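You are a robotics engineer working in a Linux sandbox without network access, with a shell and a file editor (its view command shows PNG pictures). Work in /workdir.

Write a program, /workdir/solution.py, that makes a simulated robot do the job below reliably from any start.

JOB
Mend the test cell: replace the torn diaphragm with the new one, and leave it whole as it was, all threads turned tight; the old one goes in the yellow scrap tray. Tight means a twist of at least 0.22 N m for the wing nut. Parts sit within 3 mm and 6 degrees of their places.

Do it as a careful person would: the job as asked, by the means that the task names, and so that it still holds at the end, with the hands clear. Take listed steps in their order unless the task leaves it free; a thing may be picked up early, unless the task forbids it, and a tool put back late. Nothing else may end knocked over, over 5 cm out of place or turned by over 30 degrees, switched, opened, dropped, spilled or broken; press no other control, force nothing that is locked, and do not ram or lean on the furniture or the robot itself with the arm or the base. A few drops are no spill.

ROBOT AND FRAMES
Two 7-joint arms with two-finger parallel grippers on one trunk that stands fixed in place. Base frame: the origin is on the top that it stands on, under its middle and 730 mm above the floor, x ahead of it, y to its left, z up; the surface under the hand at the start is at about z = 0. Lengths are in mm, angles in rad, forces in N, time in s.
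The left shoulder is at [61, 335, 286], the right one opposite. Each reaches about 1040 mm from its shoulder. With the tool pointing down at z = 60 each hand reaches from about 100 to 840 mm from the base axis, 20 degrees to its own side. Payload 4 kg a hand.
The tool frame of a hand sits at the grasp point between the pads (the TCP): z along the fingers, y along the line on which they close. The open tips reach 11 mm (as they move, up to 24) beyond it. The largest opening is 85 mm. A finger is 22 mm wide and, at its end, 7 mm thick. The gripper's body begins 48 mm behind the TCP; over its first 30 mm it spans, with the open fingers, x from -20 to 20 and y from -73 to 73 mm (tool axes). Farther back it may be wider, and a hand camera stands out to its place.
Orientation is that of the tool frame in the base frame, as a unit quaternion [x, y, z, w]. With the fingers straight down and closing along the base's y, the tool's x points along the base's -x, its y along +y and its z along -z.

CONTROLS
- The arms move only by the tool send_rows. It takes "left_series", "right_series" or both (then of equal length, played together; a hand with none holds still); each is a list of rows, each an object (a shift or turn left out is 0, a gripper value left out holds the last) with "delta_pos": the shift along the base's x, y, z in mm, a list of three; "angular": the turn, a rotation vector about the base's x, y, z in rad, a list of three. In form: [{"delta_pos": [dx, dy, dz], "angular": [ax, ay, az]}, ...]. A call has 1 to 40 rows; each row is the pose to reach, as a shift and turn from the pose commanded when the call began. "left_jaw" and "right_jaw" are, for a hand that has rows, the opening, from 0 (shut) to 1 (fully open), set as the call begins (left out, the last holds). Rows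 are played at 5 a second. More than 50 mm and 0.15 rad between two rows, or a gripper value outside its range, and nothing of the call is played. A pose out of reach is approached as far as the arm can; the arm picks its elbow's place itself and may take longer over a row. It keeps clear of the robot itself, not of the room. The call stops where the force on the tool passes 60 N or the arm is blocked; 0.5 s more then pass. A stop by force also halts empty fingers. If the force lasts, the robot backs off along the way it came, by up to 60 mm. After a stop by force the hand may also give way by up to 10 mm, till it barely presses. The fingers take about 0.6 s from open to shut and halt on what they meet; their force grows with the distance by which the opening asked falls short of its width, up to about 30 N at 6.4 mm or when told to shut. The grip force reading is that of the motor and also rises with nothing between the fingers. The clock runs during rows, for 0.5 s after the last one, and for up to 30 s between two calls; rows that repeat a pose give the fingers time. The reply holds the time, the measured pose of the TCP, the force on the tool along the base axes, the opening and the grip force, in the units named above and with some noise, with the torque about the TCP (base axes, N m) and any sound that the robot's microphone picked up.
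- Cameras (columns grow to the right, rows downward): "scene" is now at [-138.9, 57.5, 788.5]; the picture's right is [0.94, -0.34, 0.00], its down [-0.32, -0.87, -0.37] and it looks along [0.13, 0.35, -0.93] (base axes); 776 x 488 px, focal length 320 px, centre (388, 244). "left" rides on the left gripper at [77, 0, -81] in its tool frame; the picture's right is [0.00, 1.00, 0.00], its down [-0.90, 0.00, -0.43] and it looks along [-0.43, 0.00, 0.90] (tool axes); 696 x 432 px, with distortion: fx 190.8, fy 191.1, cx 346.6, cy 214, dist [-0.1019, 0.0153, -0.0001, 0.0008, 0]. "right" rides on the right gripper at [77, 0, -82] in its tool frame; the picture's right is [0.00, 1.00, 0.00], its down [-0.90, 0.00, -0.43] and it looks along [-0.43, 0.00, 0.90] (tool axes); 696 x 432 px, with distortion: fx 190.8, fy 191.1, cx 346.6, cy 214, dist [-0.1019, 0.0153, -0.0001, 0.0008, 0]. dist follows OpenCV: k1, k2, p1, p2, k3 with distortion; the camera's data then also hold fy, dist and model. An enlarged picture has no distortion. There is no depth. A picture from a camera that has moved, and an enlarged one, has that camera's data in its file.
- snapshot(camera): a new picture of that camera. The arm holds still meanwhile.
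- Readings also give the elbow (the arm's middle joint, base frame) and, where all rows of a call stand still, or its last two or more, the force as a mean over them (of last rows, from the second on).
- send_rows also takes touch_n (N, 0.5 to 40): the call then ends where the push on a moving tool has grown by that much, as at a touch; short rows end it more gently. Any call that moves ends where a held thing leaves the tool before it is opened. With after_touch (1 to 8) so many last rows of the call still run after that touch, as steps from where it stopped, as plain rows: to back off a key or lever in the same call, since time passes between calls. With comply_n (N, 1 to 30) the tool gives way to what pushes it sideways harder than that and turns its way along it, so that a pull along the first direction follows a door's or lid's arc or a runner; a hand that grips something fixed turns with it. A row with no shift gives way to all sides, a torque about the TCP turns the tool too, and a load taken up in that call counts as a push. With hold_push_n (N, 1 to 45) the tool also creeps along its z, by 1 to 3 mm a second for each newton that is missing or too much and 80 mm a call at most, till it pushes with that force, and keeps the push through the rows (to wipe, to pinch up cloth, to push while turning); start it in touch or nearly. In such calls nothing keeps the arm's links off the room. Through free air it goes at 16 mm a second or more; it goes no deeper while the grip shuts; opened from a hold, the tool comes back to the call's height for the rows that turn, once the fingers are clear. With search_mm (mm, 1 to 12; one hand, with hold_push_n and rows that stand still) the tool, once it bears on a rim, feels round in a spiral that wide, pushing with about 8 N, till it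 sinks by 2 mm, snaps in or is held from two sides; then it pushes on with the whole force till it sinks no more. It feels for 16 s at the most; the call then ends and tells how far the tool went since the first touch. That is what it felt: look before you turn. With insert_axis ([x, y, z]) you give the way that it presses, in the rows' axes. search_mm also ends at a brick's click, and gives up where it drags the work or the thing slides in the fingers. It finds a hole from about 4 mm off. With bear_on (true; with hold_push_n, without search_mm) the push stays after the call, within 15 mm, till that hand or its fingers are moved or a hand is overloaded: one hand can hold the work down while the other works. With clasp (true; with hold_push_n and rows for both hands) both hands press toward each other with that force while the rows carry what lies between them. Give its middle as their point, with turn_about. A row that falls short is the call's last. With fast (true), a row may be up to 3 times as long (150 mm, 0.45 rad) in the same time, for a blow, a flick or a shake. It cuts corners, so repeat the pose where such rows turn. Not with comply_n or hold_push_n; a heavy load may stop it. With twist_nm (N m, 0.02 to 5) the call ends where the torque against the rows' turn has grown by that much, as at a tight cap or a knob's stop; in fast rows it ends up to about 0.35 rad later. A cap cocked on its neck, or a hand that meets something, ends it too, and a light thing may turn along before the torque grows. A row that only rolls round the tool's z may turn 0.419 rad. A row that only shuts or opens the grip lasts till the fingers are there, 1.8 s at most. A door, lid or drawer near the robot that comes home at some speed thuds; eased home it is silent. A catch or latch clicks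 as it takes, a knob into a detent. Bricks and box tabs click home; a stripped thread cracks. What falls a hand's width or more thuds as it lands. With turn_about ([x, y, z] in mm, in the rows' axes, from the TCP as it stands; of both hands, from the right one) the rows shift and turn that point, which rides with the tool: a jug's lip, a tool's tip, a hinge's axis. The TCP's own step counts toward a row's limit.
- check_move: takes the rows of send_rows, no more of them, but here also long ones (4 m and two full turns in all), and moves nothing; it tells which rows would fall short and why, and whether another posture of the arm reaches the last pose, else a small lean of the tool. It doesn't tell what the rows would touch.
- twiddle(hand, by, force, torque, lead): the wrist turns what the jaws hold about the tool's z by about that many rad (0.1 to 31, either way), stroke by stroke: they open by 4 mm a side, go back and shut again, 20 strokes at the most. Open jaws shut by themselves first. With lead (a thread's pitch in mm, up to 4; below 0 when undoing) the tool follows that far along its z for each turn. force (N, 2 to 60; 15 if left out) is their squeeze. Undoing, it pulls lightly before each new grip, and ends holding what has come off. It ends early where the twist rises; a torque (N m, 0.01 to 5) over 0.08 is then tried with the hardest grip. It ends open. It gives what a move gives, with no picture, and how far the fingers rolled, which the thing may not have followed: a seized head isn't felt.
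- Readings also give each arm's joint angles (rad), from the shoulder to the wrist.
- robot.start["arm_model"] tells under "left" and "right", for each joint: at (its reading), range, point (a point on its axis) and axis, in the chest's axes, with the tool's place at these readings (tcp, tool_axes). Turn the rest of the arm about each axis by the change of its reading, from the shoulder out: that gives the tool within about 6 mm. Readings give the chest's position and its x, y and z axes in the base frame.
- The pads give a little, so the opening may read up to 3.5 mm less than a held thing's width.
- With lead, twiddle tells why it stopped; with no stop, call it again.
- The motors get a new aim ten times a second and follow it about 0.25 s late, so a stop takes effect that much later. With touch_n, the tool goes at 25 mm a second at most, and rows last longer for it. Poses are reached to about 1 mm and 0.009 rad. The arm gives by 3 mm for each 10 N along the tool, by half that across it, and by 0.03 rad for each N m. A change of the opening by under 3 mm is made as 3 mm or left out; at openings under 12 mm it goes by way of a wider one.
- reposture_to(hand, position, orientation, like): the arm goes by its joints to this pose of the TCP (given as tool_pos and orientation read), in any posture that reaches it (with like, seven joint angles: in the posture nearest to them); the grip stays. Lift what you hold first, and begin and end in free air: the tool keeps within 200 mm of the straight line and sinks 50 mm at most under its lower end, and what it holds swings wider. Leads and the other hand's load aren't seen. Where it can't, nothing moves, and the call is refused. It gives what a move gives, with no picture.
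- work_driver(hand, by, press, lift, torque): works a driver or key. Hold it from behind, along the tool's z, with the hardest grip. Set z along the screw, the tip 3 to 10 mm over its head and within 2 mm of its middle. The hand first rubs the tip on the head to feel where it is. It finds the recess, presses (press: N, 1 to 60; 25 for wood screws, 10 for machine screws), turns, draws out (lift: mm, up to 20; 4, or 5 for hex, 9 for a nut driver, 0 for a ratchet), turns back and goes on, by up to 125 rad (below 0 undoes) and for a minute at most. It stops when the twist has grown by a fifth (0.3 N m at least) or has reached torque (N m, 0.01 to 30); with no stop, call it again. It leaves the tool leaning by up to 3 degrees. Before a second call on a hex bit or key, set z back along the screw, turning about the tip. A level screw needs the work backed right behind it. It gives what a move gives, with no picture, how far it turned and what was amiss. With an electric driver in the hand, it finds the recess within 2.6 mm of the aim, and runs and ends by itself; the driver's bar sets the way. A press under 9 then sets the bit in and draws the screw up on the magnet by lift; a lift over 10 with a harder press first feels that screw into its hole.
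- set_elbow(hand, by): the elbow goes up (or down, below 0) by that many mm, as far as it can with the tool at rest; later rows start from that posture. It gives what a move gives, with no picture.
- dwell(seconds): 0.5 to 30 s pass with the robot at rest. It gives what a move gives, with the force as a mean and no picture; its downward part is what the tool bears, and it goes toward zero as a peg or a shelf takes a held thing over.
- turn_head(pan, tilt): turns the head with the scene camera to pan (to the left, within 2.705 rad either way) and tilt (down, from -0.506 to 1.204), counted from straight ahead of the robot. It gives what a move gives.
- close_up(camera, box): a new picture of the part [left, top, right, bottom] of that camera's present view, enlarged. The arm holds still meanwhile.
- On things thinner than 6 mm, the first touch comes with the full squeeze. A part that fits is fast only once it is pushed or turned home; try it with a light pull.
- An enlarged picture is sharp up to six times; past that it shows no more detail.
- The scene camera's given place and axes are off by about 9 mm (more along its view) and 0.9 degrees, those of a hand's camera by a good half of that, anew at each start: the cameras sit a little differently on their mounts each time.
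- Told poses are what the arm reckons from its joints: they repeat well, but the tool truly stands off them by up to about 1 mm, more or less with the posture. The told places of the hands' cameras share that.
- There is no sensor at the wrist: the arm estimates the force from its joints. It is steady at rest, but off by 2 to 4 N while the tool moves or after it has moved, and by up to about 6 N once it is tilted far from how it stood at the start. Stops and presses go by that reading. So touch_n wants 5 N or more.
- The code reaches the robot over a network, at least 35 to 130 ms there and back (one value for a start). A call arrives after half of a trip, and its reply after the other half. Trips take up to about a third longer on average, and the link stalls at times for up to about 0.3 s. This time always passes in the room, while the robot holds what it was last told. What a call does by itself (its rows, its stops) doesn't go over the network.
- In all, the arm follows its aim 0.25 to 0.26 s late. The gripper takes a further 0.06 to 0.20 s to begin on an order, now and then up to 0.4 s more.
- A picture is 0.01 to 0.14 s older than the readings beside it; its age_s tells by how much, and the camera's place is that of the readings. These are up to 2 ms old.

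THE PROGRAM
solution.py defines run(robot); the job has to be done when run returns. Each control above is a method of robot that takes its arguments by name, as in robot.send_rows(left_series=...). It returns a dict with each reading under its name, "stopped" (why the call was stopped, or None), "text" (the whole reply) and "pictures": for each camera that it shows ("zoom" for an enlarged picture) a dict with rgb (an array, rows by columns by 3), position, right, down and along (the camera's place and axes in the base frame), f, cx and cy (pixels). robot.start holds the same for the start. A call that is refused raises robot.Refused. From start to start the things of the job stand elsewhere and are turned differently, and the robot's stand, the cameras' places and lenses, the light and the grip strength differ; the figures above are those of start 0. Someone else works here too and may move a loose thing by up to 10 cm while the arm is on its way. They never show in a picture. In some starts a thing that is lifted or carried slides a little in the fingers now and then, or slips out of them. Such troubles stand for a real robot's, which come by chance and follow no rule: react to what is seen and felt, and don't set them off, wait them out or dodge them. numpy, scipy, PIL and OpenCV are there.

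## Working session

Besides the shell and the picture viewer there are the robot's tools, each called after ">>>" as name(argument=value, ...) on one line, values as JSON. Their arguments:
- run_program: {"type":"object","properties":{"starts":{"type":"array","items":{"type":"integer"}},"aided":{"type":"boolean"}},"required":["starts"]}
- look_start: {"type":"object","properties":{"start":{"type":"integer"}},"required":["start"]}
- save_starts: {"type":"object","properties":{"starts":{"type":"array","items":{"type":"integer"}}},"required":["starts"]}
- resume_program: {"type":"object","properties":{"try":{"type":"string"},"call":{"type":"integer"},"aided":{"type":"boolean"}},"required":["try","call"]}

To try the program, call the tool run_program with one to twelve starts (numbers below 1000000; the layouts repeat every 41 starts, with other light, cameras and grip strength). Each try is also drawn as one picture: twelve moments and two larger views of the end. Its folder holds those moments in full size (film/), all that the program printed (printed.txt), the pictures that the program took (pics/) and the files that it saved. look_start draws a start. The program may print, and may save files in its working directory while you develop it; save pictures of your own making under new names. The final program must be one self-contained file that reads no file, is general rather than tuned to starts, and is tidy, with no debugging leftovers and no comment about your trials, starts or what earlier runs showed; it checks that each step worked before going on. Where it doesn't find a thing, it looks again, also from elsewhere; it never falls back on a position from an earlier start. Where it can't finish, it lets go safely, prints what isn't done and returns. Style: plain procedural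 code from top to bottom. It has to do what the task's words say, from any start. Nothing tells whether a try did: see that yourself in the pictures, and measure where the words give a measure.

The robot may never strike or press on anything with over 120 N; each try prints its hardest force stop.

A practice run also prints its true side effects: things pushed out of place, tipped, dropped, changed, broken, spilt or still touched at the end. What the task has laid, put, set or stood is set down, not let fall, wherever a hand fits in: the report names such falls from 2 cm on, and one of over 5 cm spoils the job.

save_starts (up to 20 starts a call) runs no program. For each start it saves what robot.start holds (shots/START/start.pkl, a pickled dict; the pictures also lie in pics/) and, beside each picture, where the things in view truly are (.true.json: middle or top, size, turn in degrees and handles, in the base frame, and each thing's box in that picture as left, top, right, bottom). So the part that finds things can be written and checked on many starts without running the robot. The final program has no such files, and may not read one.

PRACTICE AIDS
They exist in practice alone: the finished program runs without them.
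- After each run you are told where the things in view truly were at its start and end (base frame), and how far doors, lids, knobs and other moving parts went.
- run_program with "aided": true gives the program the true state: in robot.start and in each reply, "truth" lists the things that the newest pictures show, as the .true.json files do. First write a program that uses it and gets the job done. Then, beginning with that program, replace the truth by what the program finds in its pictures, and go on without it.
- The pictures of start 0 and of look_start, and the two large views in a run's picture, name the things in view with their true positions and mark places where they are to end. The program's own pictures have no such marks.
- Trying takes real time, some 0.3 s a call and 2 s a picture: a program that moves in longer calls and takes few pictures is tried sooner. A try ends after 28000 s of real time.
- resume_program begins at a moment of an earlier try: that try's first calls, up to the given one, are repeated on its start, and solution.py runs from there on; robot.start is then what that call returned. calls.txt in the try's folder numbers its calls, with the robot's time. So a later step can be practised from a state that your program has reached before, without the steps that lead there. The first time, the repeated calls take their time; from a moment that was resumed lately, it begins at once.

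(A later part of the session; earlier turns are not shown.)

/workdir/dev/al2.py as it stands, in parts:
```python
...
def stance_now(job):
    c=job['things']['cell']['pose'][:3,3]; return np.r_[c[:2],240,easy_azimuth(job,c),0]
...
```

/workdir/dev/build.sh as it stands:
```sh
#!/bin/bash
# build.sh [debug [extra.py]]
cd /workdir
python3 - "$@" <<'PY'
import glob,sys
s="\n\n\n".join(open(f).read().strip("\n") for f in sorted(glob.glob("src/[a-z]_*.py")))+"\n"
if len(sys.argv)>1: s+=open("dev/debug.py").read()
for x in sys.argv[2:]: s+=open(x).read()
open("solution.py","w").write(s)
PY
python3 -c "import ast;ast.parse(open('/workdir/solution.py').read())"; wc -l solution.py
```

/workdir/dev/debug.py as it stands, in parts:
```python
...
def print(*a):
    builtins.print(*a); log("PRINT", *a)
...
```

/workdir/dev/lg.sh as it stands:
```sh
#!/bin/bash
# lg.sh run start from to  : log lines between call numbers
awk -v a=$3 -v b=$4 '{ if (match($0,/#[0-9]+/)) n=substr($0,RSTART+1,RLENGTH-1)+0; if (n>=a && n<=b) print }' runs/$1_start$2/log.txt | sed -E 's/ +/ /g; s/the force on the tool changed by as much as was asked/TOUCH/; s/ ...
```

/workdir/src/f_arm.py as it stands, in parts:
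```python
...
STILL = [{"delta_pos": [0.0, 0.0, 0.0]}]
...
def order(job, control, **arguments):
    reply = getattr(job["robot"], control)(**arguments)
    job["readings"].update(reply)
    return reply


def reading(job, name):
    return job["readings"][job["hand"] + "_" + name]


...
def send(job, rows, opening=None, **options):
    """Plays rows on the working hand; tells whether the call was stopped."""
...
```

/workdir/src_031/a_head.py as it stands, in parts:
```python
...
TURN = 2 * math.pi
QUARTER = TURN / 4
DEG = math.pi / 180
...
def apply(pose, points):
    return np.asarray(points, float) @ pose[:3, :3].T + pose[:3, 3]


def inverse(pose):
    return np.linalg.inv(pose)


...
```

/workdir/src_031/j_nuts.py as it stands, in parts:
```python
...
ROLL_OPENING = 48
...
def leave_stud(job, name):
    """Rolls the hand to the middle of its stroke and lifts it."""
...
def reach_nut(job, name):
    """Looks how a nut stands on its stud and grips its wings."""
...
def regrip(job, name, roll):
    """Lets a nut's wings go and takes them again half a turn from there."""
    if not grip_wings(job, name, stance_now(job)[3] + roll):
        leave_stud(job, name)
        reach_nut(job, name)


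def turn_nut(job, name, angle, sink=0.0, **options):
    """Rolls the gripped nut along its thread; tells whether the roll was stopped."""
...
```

```bash
cd /workdir; ls runs/029_start54/s0* | tail -4; sed -n 698,703p runs/029_start54/calls.txt; for r in "029 42" "028 46" "028 30"; do set -- $r; echo == $r; n=$(grep -n "> feels_tight" runs/$1_start$2/log.txt | head -1 | sed -E 's/.*#([0-9]+).*/\1/'); dev/lg.sh $1 $2 $((n-1)) 2000 190 | grep -E "send|locate" | sed -E 's/: the torque grew by the amount asked//; s/ cpu.*//; s/ e[0-9]+ j3 .* j7 [-0-9.]+//; s/ q \[.*err/ err/; s/\{.(touch_n|twist_nm).: [0-9.]+\}//' | grep -v -E " 1[1-4][0-9]\.[0-9 ]\] az" | cut -c1-110 | head -50; done; python3 - <<'PY'
import pickle,glob
d=pickle.load(open(sorted(glob.glob('/workdir/runs/029_start54/v07*'))[-1],'rb'))
for t in d['truth']: print(t)
PY
```

```text
runs/029_start54/s0641_reach_nut.pkl
runs/029_start54/s0654_reach_nut.pkl
runs/029_start54/s0687_reach_nut.pkl
runs/029_start54/s0705_clear_away.pkl
698 1227.6 s send_rows
699 1228.6 s send_rows
700 1229.6 s send_rows
701 1231.2 s send_rows
702 1232.2 s send_rows
703 1234.9 s send_rows
== 029 42
 #639 send2 t1131 [177.6 177.8 98.7] az143.2 F [0.1, -1.9, -0.9] Tz 0.06 o 8.0 
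 #640 send20 t1135 [178.1 177.5 98.4] az20.0 F [0.8, -1.1, 2.4] Tz -0.47 o 8.4  STOP 14 
 #641 send2 t1136 [178. 177.5 98.5] az15.6 F [1.9, -2.7, 0.6] Tz 0.06 o 8.0 
 #642 send2 t1137 [178.1 177.5 98.5] az9.8 F [0.0, -2.0, 1.7] Tz 0.03 o 8.0 
 #643 send2 t1138 [178.1 177.5 98.5] az4.0 F [1.4, -2.0, 2.3] Tz 0.16 o 8.0 
 #644 send2 t1139 [178. 177.5 98.3] az-1.7 F [2.4, -1.9, 3.5] Tz 0.03 o 8.0 
 #645 send2 t1140 [178.1 177.5 98.4] az-6.7 F [1.1, 0.2, -0.3] Tz 0.3 o 8.4 
 #646 send2 t1141 [178. 177.5 98.2] az-13.0 F [2.3, -1.0, 0.4] Tz 0.24 o 8.0 
 #647 send2 t1142 [178. 177.5 98.3] az-18.3 F [3.0, -2.2, 3.1] Tz 0.25 o 8.4 
 #648 send2 t1143 [178.1 177.5 98.4] az-24.2 F [1.8, -1.9, 1.3] Tz 0.34 o 8.4 
 #649 send2 t1144 [178.2 177.4 98.6] az-30.3 F [1.1, -3.3, 1.6] Tz -0.06 o 8.0  STOP 2 
 #650 send2 t1145 [178.2 177.4 98.8] az-35.3 F [2.0, -3.3, 2.0] Tz 0.28 o 8.4 
 #651 send2 t1146 [178.3 177.3 99. ] az-40.9 F [2.5, -2.7, 2.1] Tz 0.47 o 8.4 
 #652 send2 t1147 [178.4 177.3 99.1] az-47.0 F [2.4, -1.5, 2.0] Tz 0.23 o 8.4 
 #653 send2 t1149 [178.4 177.3 99. ] az-46.9 F [0.8, -1.1, 0.9] Tz -0.05 o 47.6 
 #654 send20 t1154 [178.6 177.1 98.9] az132.6 F [0.7, -2.4, 1.0] Tz -0.05 o 47.6 
 #655 send2 t1155 [178.6 177.1 99. ] az132.8 F [1.9, -3.2, 2.6] Tz 0.2 o 8.0 
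 #656 send19 t1157 [178.6 177. 99.2] az127.3 F [1.2, -3.3, 2.5] Tz -0.33 o 8.4  STOP 4 
 #657 send2 t1158 [178.6 176.9 99.4] az123.3 F [2.2, -1.3, 0.8] Tz 0.46 o 8.4 
 #658 send2 t1159 [178.5 177.1 99.6] az117.7 F [3.0, -3.0, 3.0] Tz 0.68 o 8.8 
 #659 send3 t1160 [178.5 177.1 99. ] az116.2 F [0.7, -0.5, 0.8] Tz 0.01 o 47.6 
 #660 send2 t1161 [178.5 177.1 99. ] az116.2 F [0.7, -0.6, 0.9] Tz 0.02 o 47.6 
 #661 send7 t1164 [178.2 177.3 99.2] az52.8 F [-0.1, -1.8, 0.0] Tz -0.03 o 47.6 
 < locate ['second wing nut'] #664 0.596 err [-0.02 -0.63 0. ] yaw -71.4 true -71.0 tilt 0/0.0
 #667 send5 t1172 [273.5 273.8 99.3] az46.3 F [1.1, -0.9, 0.2] Tz 0.23 o 47.6  
 #668 send7 t1174 [274. 274.2 99.4] az109.0 F [0.9, -0.6, -0.4] Tz -0.08 o 47.6 
 #669 send2 t1175 [274.4 274.1 99.3] az108.8 F [1.0, -2.7, 1.0] Tz 0.04 o 8.0 
 #670 send17 t1176 [274.4 274.1 99.4] az106.8 F [-0.2, -2.5, 2.3] Tz 0.0 o 8.0  STOP 3 
 #671 send2 t1177 [274.5 274.1 99.6] az101.9 F [0.5, -3.7, 2.5] Tz 0.44 o 8.4 
 #672 send2 t1178 [274.4 274.2 99.7] az96.2 F [1.2, -2.0, 0.0] Tz 0.39 o 8.4 
 #673 send2 t1179 [274.4 274.3 99.8] az90.9 F [1.2, -3.6, 1.8] Tz 0.68 o 9.2 
 #674 send3 t1181 [274.2 274.2 99.9] az89.7 F [-0.9, -2.7, -1.1] Tz 0.03 o 47.6 
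 #675 send2 t1182 [274.2 274.2 99.8] az89.7 F [-0.8, -2.7, -1.1] Tz 0.02 o 47.6 
 #676 send5 t1183 [273.9 274.5 99.6] az46.3 F [2.5, -1.3, 1.2] Tz -0.02 o 47.6 
 < locate ['second wing nut'] #678 0.607 err [ 0.23 0.06 -0.06] yaw 102.8 true -77.0 tilt 0/0.0
 < locate ['first wing nut'] #680 0.648 err [-0.12 -0.34 -0.9 ] yaw 120.3 true -60.0 tilt 0/0.0
 #683 send5 t1190 [178.4 177.2 97.3] az52.8 F [2.3, -1.4, 1.6] Tz 0.12 o 47.6  
 #684 send8 t1193 [178. 178.1 98.3] az120.1 F [3.8, -1.0, 2.0] Tz 0.06 o 47.6 
 #685 send2 t1194 [178. 178.1 98.2] az120.7 F [4.5, -1.8, 3.6] Tz 0.38 o 8.4 
 #686 send18 t1195 [178. 178. 98.4] az118.4 F [3.0, -2.5, 3.2] Tz 0.26 o 8.0  STOP 3 
 #687 send2 t1196 [178. 178. 98.5] az113.6 F [3.3, -2.7, 0.6] Tz 0.74 o 8.8 
 #688 send3 t1198 [178. 178.1 98.6] az112.3 F [1.7, -2.3, 0.9] Tz -0.13 o 47.6 
 #689 send2 t1199 [178. 178.1 98.6] az112.4 F [1.7, -2.4, 1.0] Tz -0.12 o 47.6 
 #690 send7 t1201 [178.3 177.7 99.1] az53.0 F [1.5, -0.5, 0.0] Tz 0.07 o 47.6 
 < locate ['first wing nut'] #692 0.657 err [-0.3 -0.44 -0.92] yaw 135.6 true -44.0 tilt 0/0.0
 #694 send2 t1206 [178.6 177.3 220.6] az52.9 F [1.2, -1.7, 0.4] Tz 0.0 o 67.6 
== 028 46
 #618 send2 t1093 [177.4 178.8 98.1] az143.2 F [1.9, 0.5, 1.4] Tz -0.02 o 8.1 
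 #619 send20 t1096 [178.4 178.6 97.4] az54.3 F [1.7, 1.6, 0.5] Tz -0.09 o 8.1  STOP 12 
 #620 send2 t1097 [178.4 178.6 97.4] az49.4 F [1.5, -1.2, 1.8] Tz 0.09 o 8.1 
 #621 send2 t1098 [178.5 178.6 97.4] az43.7 F [1.5, -1.3, 1.3] Tz 0.03 o 8.1 
 #622 send2 t1099 [178.5 178.5 97.4] az38.1 F [1.8, -1.8, 2.0] Tz 0.36 o 8.5 
 #623 send2 t1100 [178.6 178.5 97.4] az32.4 F [1.9, -1.1, 0.4] Tz 0.09 o 8.5 
 #624 send2 t1101 [178.6 178.4 97.3] az26.7 F [1.7, -0.7, 0.7] Tz 0.13 o 8.5 
 #625 send2 t1102 [178.6 178.3 97.3] az20.9 F [2.2, -0.5, -0.3] Tz 0.29 o 8.5 
 #626 send2 t1103 [178.6 178.3 97.3] az15.2 F [1.9, -1.2, 1.2] Tz 0.2 o 8.5 
 #627 send2 t1104 [178.6 178.2 97.3] az9.6 F [1.7, -1.9, 1.5] Tz 0.4 o 8.5 
 #628 send6 t1105 [178.1 178.1 97.3] az6.0 F [1.0, -3.0, 0.4] Tz 0.06 o 8.1  STOP 3 
 #629 send2 t1106 [178.1 178.1 97.3] az1.0 F [1.1, -2.7, 1.3] Tz 0.42 o 8.5 
 #630 send2 t1107 [178.1 178.3 97.4] az-4.9 F [1.4, -2.4, 1.1] Tz 0.5 o 8.5 
 #631 send2 t1108 [178.1 178.3 97.3] az-10.6 F [1.1, -1.6, 0.4] Tz 0.47 o 8.5 
 #632 send2 t1109 [178.1 178.3 97.3] az-16.1 F [0.9, -0.9, 1.6] Tz 0.46 o 8.5 
 #633 send2 t1110 [178.1 178.3 97.3] az-21.9 F [0.8, 0.2, 0.5] Tz 0.84 o 8.9 
 #634 send3 t1111 [178.6 178. 97.1] az-23.1 F [2.1, 0.5, 0.4] Tz -0.2 o 48.5 
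 #635 send2 t1112 [178.6 178. 97.1] az-23.0 F [2.2, 0.4, 0.4] Tz -0.21 o 48.5 
 #636 send9 t1115 [179.1 178.6 97.6] az52.9 F [2.8, -0.5, 1.9] Tz -0.13 o 48.5 
 < locate ['second wing nut'] #639 0.522 err [-0.32 0.3 0. ] yaw 30.4 true 31.0 tilt 0/0.0
 #642 send5 t1122 [273.3 273.6 98.9] az46.4 F [2.6, -0.3, 2.6] Tz 0.06 o 48.5  
 #643 send2 t1123 [273.8 273.6 98.9] az30.3 F [2.3, 0.0, 1.1] Tz 0.05 o 48.5 
 #644 send2 t1125 [273.8 274.2 99.2] az30.3 F [2.5, -0.3, 1.2] Tz 0.01 o 8.1 
 #645 send9 t1126 [273.7 274.3 99.2] az10.3 F [2.1, -2.1, 0.4] Tz -0.25 o 8.1  STOP 4 
 #646 send2 t1127 [273.7 274.4 99.1] az4.9 F [2.3, -2.4, 0.3] Tz 0.04 o 8.1 
 #647 send2 t1128 [273.7 274.4 99.1] az-0.6 F [2.3, -0.9, 0.9] Tz 0.18 o 8.1 
 #648 send2 t1129 [273.7 274.4 99.1] az-6.1 F [2.1, -1.2, 1.6] Tz 0.12 o 8.1 
 #649 send2 t1130 [273.7 274.5 99.1] az-11.8 F [1.8, -2.3, 3.2] Tz -0.08 o 8.1 
 #650 send2 t1131 [273.7 274.5 99.1] az-17.6 F [1.7, -1.9, 1.3] Tz 0.26 o 8.1 
 #651 send2 t1132 [273.7 274.6 99. ] az-23.2 F [2.4, -1.0, 0.9] Tz 0.32 o 8.5 
 #652 send2 t1133 [273.7 274.6 99. ] az-29.0 F [1.1, -0.1, 0.7] Tz 0.24 o 8.5 
 #653 send2 t1134 [273.7 274.7 99. ] az-34.8 F [2.6, -0.2, 0.0] Tz 0.26 o 8.5 
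 #654 send2 t1135 [273.8 274.7 99. ] az-40.0 F [3.0, -0.8, 0.3] Tz -0.33 o 8.1  STOP 2 
 #655 send2 t1136 [273.8 274.8 99.2] az-43.6 F [1.9, -0.6, 0.9] Tz 0.59 o 8.5 
 #656 send2 t1137 [273.6 275. 99.2] az-49.3 F [2.6, -0.8, 1.6] Tz 0.87 o 10.4 
 #657 send3 t1139 [273.6 275. 99.2] az-51.0 F [2.3, 0.2, 1.3] Tz -0.08 o 48.1 
 #658 send2 t1140 [273.6 275. 99.2] az-51.0 F [2.3, 0.2, 1.4] Tz -0.08 o 48.1 
 #659 send11 t1143 [274.3 275. 98.8] az46.5 F [-0.3, -1.5, 1.1] Tz -0.25 o 48.1 
 < locate ['second wing nut'] #661 0.618 err [-0.28 0.19 -0.28] yaw -43.1 true -43.0 tilt 0/0.0
 < locate ['first wing nut'] #663 0.536 err [-0.37 -0.4 -0.76] yaw 31.1 true 31.0 tilt 0/0.0
 #666 send4 t1151 [178.1 179. 98.5] az53.2 F [1.3, 0.3, 1.1] Tz 0.16 o 48.1  
 #667 send3 t1152 [177.7 178.2 98.2] az31.0 F [3.1, -0.2, 0.4] Tz 0.04 o 48.1 
 #668 send2 t1154 [178.5 178.4 98.9] az31.1 F [6.4, -0.5, 2.1] Tz 0.23 o 8.1 
 #669 send8 t1155 [178.4 178.4 98.9] az29.9 F [3.8, -1.1, 0.8] Tz -0.12 o 8.1  STOP 3 
 #670 send2 t1156 [178.4 178.4 98.9] az26.0 F [3.8, -0.8, 0.6] Tz 0.69 o 9.2 
 #671 send3 t1158 [178.4 178.5 98.9] az24.4 F [2.6, -0.3, 0.3] Tz -0.07 o 47.7 
 #672 send2 t1159 [178.4 178.4 98.8] az24.4 F [2.5, -0.3, 0.3] Tz -0.07 o 47.7 
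 #673 send4 t1160 [178.2 178.8 98.2] az53.4 F [3.1, -0.5, 0.3] Tz -0.04 o 47.7 
 < locate ['first wing nut'] #675 0.536 err [-0.03 0.03 -0.78] yaw 35.1 true 36.0 tilt 0/0.0
 #677 send2 t1164 [178.3 178.6 220.5] az53.3 F [1.8, -0.4, 1.0] Tz -0.1 o 67.7 
== 028 30
 #621 send2 t1083 [107.8 107.1 98.8] az149.7 F [-0.5, 0.0, 0.7] Tz -0.06 o 8.0 
 #622 send20 t1088 [106.9 107.4 98.3] az-0.5 F [-1.2, 0.2, 0.5] Tz -0.12 o 8.0  STOP 16 
 #623 send2 t1088 [106.8 107.4 98.3] az-5.2 F [-2.0, -0.9, 1.9] Tz 0.39 o 8.0 
 #624 send2 t1089 [106.8 107.4 98.3] az-11.1 F [-1.6, -1.7, 0.8] Tz 0.13 o 8.0 
 #625 send2 t1090 [106.8 107.5 98.3] az-16.7 F [-0.6, 0.2, 0.9] Tz 0.21 o 8.0 
 #626 send2 t1091 [106.8 107.5 98.3] az-22.3 F [1.1, 1.3, 0.7] Tz 0.24 o 8.4 
 #627 send2 t1092 [106.9 107.5 98.2] az-27.8 F [0.6, -1.5, 2.2] Tz 0.56 o 8.4 
 #628 send2 t1093 [106.8 107.6 98.2] az-33.4 F [-0.7, 0.1, 3.6] Tz 0.49 o 8.4 
 #629 send2 t1094 [106.8 107.7 98.1] az-39.2 F [-1.3, 0.9, 0.2] Tz 0.62 o 8.4 
 #630 send3 t1096 [106.8 107.7 98.1] az-40.1 F [-1.0, -0.1, 0.0] Tz -0.02 o 47.9 
 #631 send2 t1097 [106.8 107.7 98.1] az-40.1 F [-0.9, -0.1, 0.1] Tz -0.02 o 47.9 
 #632 send11 t1100 [106.9 107.7 98.1] az59.5 F [-1.8, -0.7, 0.8] Tz -0.13 o 47.9 
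 < locate ['second wing nut'] #635 0.536 err [-1.16 -0.62 -0. ] yaw 47.5 true -132.0 tilt 0/0.0
 #638 send5 t1106 [203.7 204.1 98.8] az50.9 F [-1.1, -1.3, 0.8] Tz -0.05 o 47.9  
 #639 send2 t1107 [203.3 204.1 99.1] az47.6 F [-1.4, -1.2, 1.6] Tz -0.09 o 47.9 
 #640 send2 t1109 [203.8 203.6 99.1] az47.9 F [-0.6, -2.2, 2.3] Tz 0.02 o 8.0 
 #641 send10 t1112 [203.7 203.5 98.8] az24.2 F [0.7, 0.1, 0.9] Tz 0.05 o 8.0  STOP 4 
 #642 send2 t1112 [203.8 203.5 98.8] az19.2 F [-1.1, -0.4, 0.9] Tz 0.33 o 8.0 
 #643 send2 t1114 [203.7 203.5 98.7] az13.3 F [0.2, -0.7, 0.6] Tz 0.02 o 8.0 
 #644 send2 t1114 [203.7 203.4 98.7] az7.7 F [-0.4, -1.8, 2.5] Tz 0.08 o 8.0 
 #645 send2 t1115 [203.7 203.4 98.7] az2.5 F [-0.6, -1.4, 0.2] Tz 0.42 o 8.4 
 #646 send2 t1116 [203.7 203.4 98.7] az-3.1 F [-1.2, -0.3, 1.3] Tz 0.6 o 8.4 
 #647 send2 t1117 [203.6 203.3 98.6] az-8.7 F [0.5, -0.2, 0.6] Tz 0.45 o 8.4 
 #648 send2 t1118 [203.6 203.3 98.6] az-14.3 F [-1.1, -0.7, 0.2] Tz 0.78 o 8.4 
 #649 send3 t1120 [204. 203.2 98.5] az-16.0 F [-0.5, -1.3, 0.4] Tz -0.08 o 48.3 
 #650 send2 t1121 [204. 203.1 98.4] az-16.0 F [-0.5, -1.1, 0.4] Tz -0.08 o 48.3 
 #651 send8 t1123 [204.2 203.3 99.1] az51.4 F [-0.8, 0.6, 1.2] Tz -0.11 o 48.3 
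 < locate ['second wing nut'] #653 0.629 err [-0.79 -0.62 -0.22] yaw -13.0 true 167.0 tilt 0/0.0
 < locate ['first wing nut'] #655 0.623 err [ 0.3 -0.25 -0.84] yaw -16.8 true -17.0 tilt 0/0.0
 #658 send4 t1130 [107.4 107.5 98.4] az59.7 F [-1.2, -0.2, 1.2] Tz -0.12 o 48.3  
 #659 send9 t1132 [107.4 108. 98.1] az-16.6 F [-1.2, -1.0, 0.8] Tz 0.02 o 48.3 
 #660 send2 t1134 [107.3 107.4 98.1] az-16.7 F [-1.5, -3.0, 0.6] Tz -0.27 o 8.0 
 #661 send2 t1135 [107.1 107.5 98.1] az-17.2 F [-1.5, -1.7, 0.7] Tz 0.46 o 8.0  STOP 2 
 #662 send2 t1136 [106.9 107.5 98.1] az-21.4 F [0.1, -1.3, 2.2] Tz 1.03 o 9.5 
 #663 send3 t1137 [107.2 107.5 98. ] az-23.5 F [-0.2, 0.0, 1.1] Tz -0.05 o 47.9 
 #664 send2 t1138 [107.2 107.5 98. ] az-23.5 F [-0.2, -0.3, 0.9] Tz -0.05 o 47.9 
 #665 send10 t1141 [106.9 107.2 98.2] az60.0 F [-1.0, 0.1, 0.9] Tz -0.05 o 47.9 
 < locate ['first wing nut'] #667 0.596 err [ 0.34 -0.42 -0.86] yaw -16.9 true -17.0 tilt 0/0.0
 #669 send2 t1145 [107.3 107.6 220.2] az60.0 F [-0.7, -0.9, -0.2] Tz -0.11 o 68.0 
{'name': 'new diaphragm', 'centre': [226.0, 227.0, 45.0], 'size': [55.0, 55.0, 19.0], 'yaw': -94.0, 'tilt': 0, 'foot_top_z': [36.0, 55.0]}
{'name': 'clamp ring', 'centre': [226.0, 226.0, 46.0], 'size': [56.0, 56.0, 14.0], 'yaw': -135.0, 'tilt': 0, 'foot_top_z': [39.0, 53.0]}
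{'name': 'piston', 'centre': [226.0, 227.0, 52.0], 'size': [38.0, 38.0, 27.0], 'yaw': -137.0, 'tilt': 0, 'foot_top_z': [39.0, 66.0]}
{'name': 'spring', 'centre': [226.0, 225.0, 60.0], 'size': [32.0, 32.0, 30.0], 'yaw': -137.0, 'tilt': 0, 'foot_top_z': [45.0, 75.0]}
{'name': 'spring cap', 'centre': [226.0, 225.0, 78.0], 'size': [32.0, 32.0, 16.0], 'yaw': -139.0, 'tilt': 0, 'foot_top_z': [70.0, 86.0]}
{'name': 'cell cover', 'centre': [225.0, 227.0, 72.0], 'size': [166.0, 58.0, 38.0], 'yaw': -135.0, 'tilt': 0, 'foot_top_z': [52.0, 91.0]}
{'name': 'wing nut', 'centre': [274.0, 274.0, 75.0], 'size': [38.0, 19.0, 28.0], 'yaw': -35.0, 'tilt': 0, 'foot_top_z': [61.0, 89.0]}
{'name': 'wing nut', 'centre': [178.0, 178.0, 75.0], 'size': [38.0, 19.0, 28.0], 'yaw': 2.0, 'tilt': 0, 'foot_top_z': [60.0, 89.0]}
{'name': 'yellow scrap tray', 'top': [392.0, 350.0, 4.0], 'size': [124.0, 104.0], 'yaw': -135.0}
{'name': 'leaflet', 'centre': [396.0, 19.0, 133.0], 'size': [420.0, 193.0, 265.0], 'yaw': -128.0, 'tilt': 0, 'foot_top_z': [0.0, 265.0]}
{'name': 'scrap tray', 'centre': [392.0, 350.0, 14.0], 'size': [130.0, 110.0, 28.0], 'yaw': -135.0, 'tilt': 0, 'foot_top_z': [0.0, 28.0]}
{'name': 'blanking plug', 'centre': [-55.0, -89.0, 12.0], 'size': [34.0, 34.0, 24.0], 'yaw': -146.0, 'tilt': 0, 'foot_top_z': [0.0, 24.0]}
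{'name': 'stud cap', 'centre': [-148.0, 4.0, 12.0], 'size': [20.0, 20.0, 24.0], 'yaw': -125.0, 'tilt': 0, 'foot_top_z': [0.0, 24.0]}
{'name': 'cable grommet', 'centre': [-194.0, 51.0, 15.0], 'size': [30.0, 30.0, 29.0], 'yaw': -127.0, 'tilt': 0, 'foot_top_z': [0.0, 29.0]}
{'name': 'gaiter', 'centre': [-105.0, -137.0, 18.0], 'size': [32.0, 32.0, 35.0], 'yaw': -137.0, 'tilt': 0, 'foot_top_z': [0.0, 35.0]}
```

```bash
cd /workdir; cat >> dev/harness.py <<'PY'

def watch(job, tag, count=4, pause=1.5):
    out = []
    for i in range(count):
        r = order(job, "snapshot", camera="scene")
        T = list(r["truth"]); r2 = order(job, "snapshot", camera=job["hand"]); T += r2["truth"]
        c = job["things"]["cell"]["pose"]
        nuts = {("f" if apply(inverse(c), t["centre"])[0] < 0 else "s"): (t["yaw"], t["foot_top_z"]) for t in T if t["name"] == "wing nut"}
        cov = [(t["foot_top_z"], t["centre"][:2], t["yaw"]) for t in T if t["name"] == "cell cover"][:1]
        out.append("t%.0f f%s s%s" % (r["time"], nuts.get("f", "?")[0], nuts.get("s", "?")[0]))
        if i < count - 1: order(job, "dwell", seconds=pause)
    print("WATCH", tag, " | ".join(out), nuts, cov)
def wall(job, name, limit=0.8, pried=8.65, steps=40, step=0.1):
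    reach_nut(job, name); out = []
    for i in range(steps):
        if stance_now(job)[3] < job["strokes"][name] - QUARTER - 0.1: regrip(job, name, TURN / 2); out.append("regrip")
        turn_nut(job, name, -step)
        out.append("%.0f:%.2f/%.1f" % (stance_now(job)[3] / DEG, reading(job, "ft_torque")[2], reading(job, "opening")))
        if reading(job, "ft_torque")[2] > limit or reading(job, "opening") > pried: break
    send(job, STILL * 3, ROLL_OPENING)
    print("WALL", name, " ".join(out), "rest %.2f" % reading(job, "ft_torque")[2])
    watch(job, "after " + name)
    leave_stud(job, name)
def undo(job, name, angle):
    reach_nut(job, name)
    while angle > 0.02:
        room = job["strokes"][name] + QUARTER - stance_now(job)[3]
        if room < 0.1: regrip(job, name, -TURN / 2); continue
        turn_nut(job, name, min(room, angle)); angle -= min(room, angle)
    leave_stud(job, name)
F, S = "first wing nut", "second wing nut"
PY
python3 dev/res.py 029_start54 687 700 'send(job, STILL*3, 48); watch(job,"released",6); leave_stud(job,F); watch(job,"left",2); wall(job,S); wall(job,F); wall(job,S); watch(job,"end1",3,5); undo(job,F,1.5); wall(job,S); wall(job,F); watch(job,"end2",3,5)'
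```

```text
1939 solution.py
```

>>> resume_program(try="029_start54", call=700, aided=true)

```text
start 54: the program ran to its end; ended at 1232 s after 3 calls; force stops 0; side effects: none; picture: runs/040_start54/film.png
truly, at the start (base frame, mm): new diaphragm middle [36.0, 136.0, 10.0], turned -79.0 degrees; clamp ring middle [226.0, 226.0, 46.0], turned -135.0 degrees; cell cover middle [226.0, 226.0, 72.0], turned -135.0 degrees; wing nut middle [274.0, 274.0, 75.0], turned -135.0 degrees; wing nut middle [178.0, 178.0, 75.0], turned -135.0 degrees; yellow scrap tray top [392.0, 350.0, 4.0], turned -135.0 degrees; leaflet middle [396.0, 19.0, 133.0], turned -128.0 degrees; scrap tray middle [392.0, 350.0, 14.0], turned -135.0 degrees; air hose middle [530.0, 587.0, 3.0]; air hose middle [459.0, 657.0, 3.0]; hose plug middle [612.0, 638.0, 8.0], turned -32.0 degrees; hose plug middle [581.0, 669.0, 8.0], turned 103.0 degrees; hose plug middle [542.0, 708.0, 8.0], turned -19.0 degrees; hose plug middle [511.0, 740.0, 8.0], turned 122.0 degrees
truly, at the end (base frame, mm): clamp ring middle [226.0, 226.0, 46.0], turned -135.0 degrees; cell cover middle [225.0, 227.0, 72.0], turned -135.0 degrees; wing nut middle [274.0, 274.0, 75.0], turned -36.0 degrees; wing nut middle [178.0, 178.0, 75.0], turned -25.0 degrees; torn diaphragm middle [390.0, 336.0, 14.0], turned -120.0 degrees; yellow scrap tray top [392.0, 350.0, 4.0], turned -135.0 degrees; leaflet middle [396.0, 19.0, 133.0], turned -128.0 degrees; scrap tray middle [392.0, 350.0, 14.0], turned -135.0 degrees; blanking plug middle [-55.0, -89.0, 12.0], turned -146.0 degrees; stud cap middle [-148.0, 4.0, 12.0], turned -125.0 degrees; cable grommet middle [-194.0, 51.0, 15.0],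 turned -127.0 degrees; gaiter middle [-105.0, -137.0, 18.0], turned -137.0 degrees; square bung middle [-55.0, -183.0, 9.0], turned -141.0 degrees; blanking plug middle [-196.0, -42.0, 12.0], turned -138.0 degrees
CRASH, see log
```

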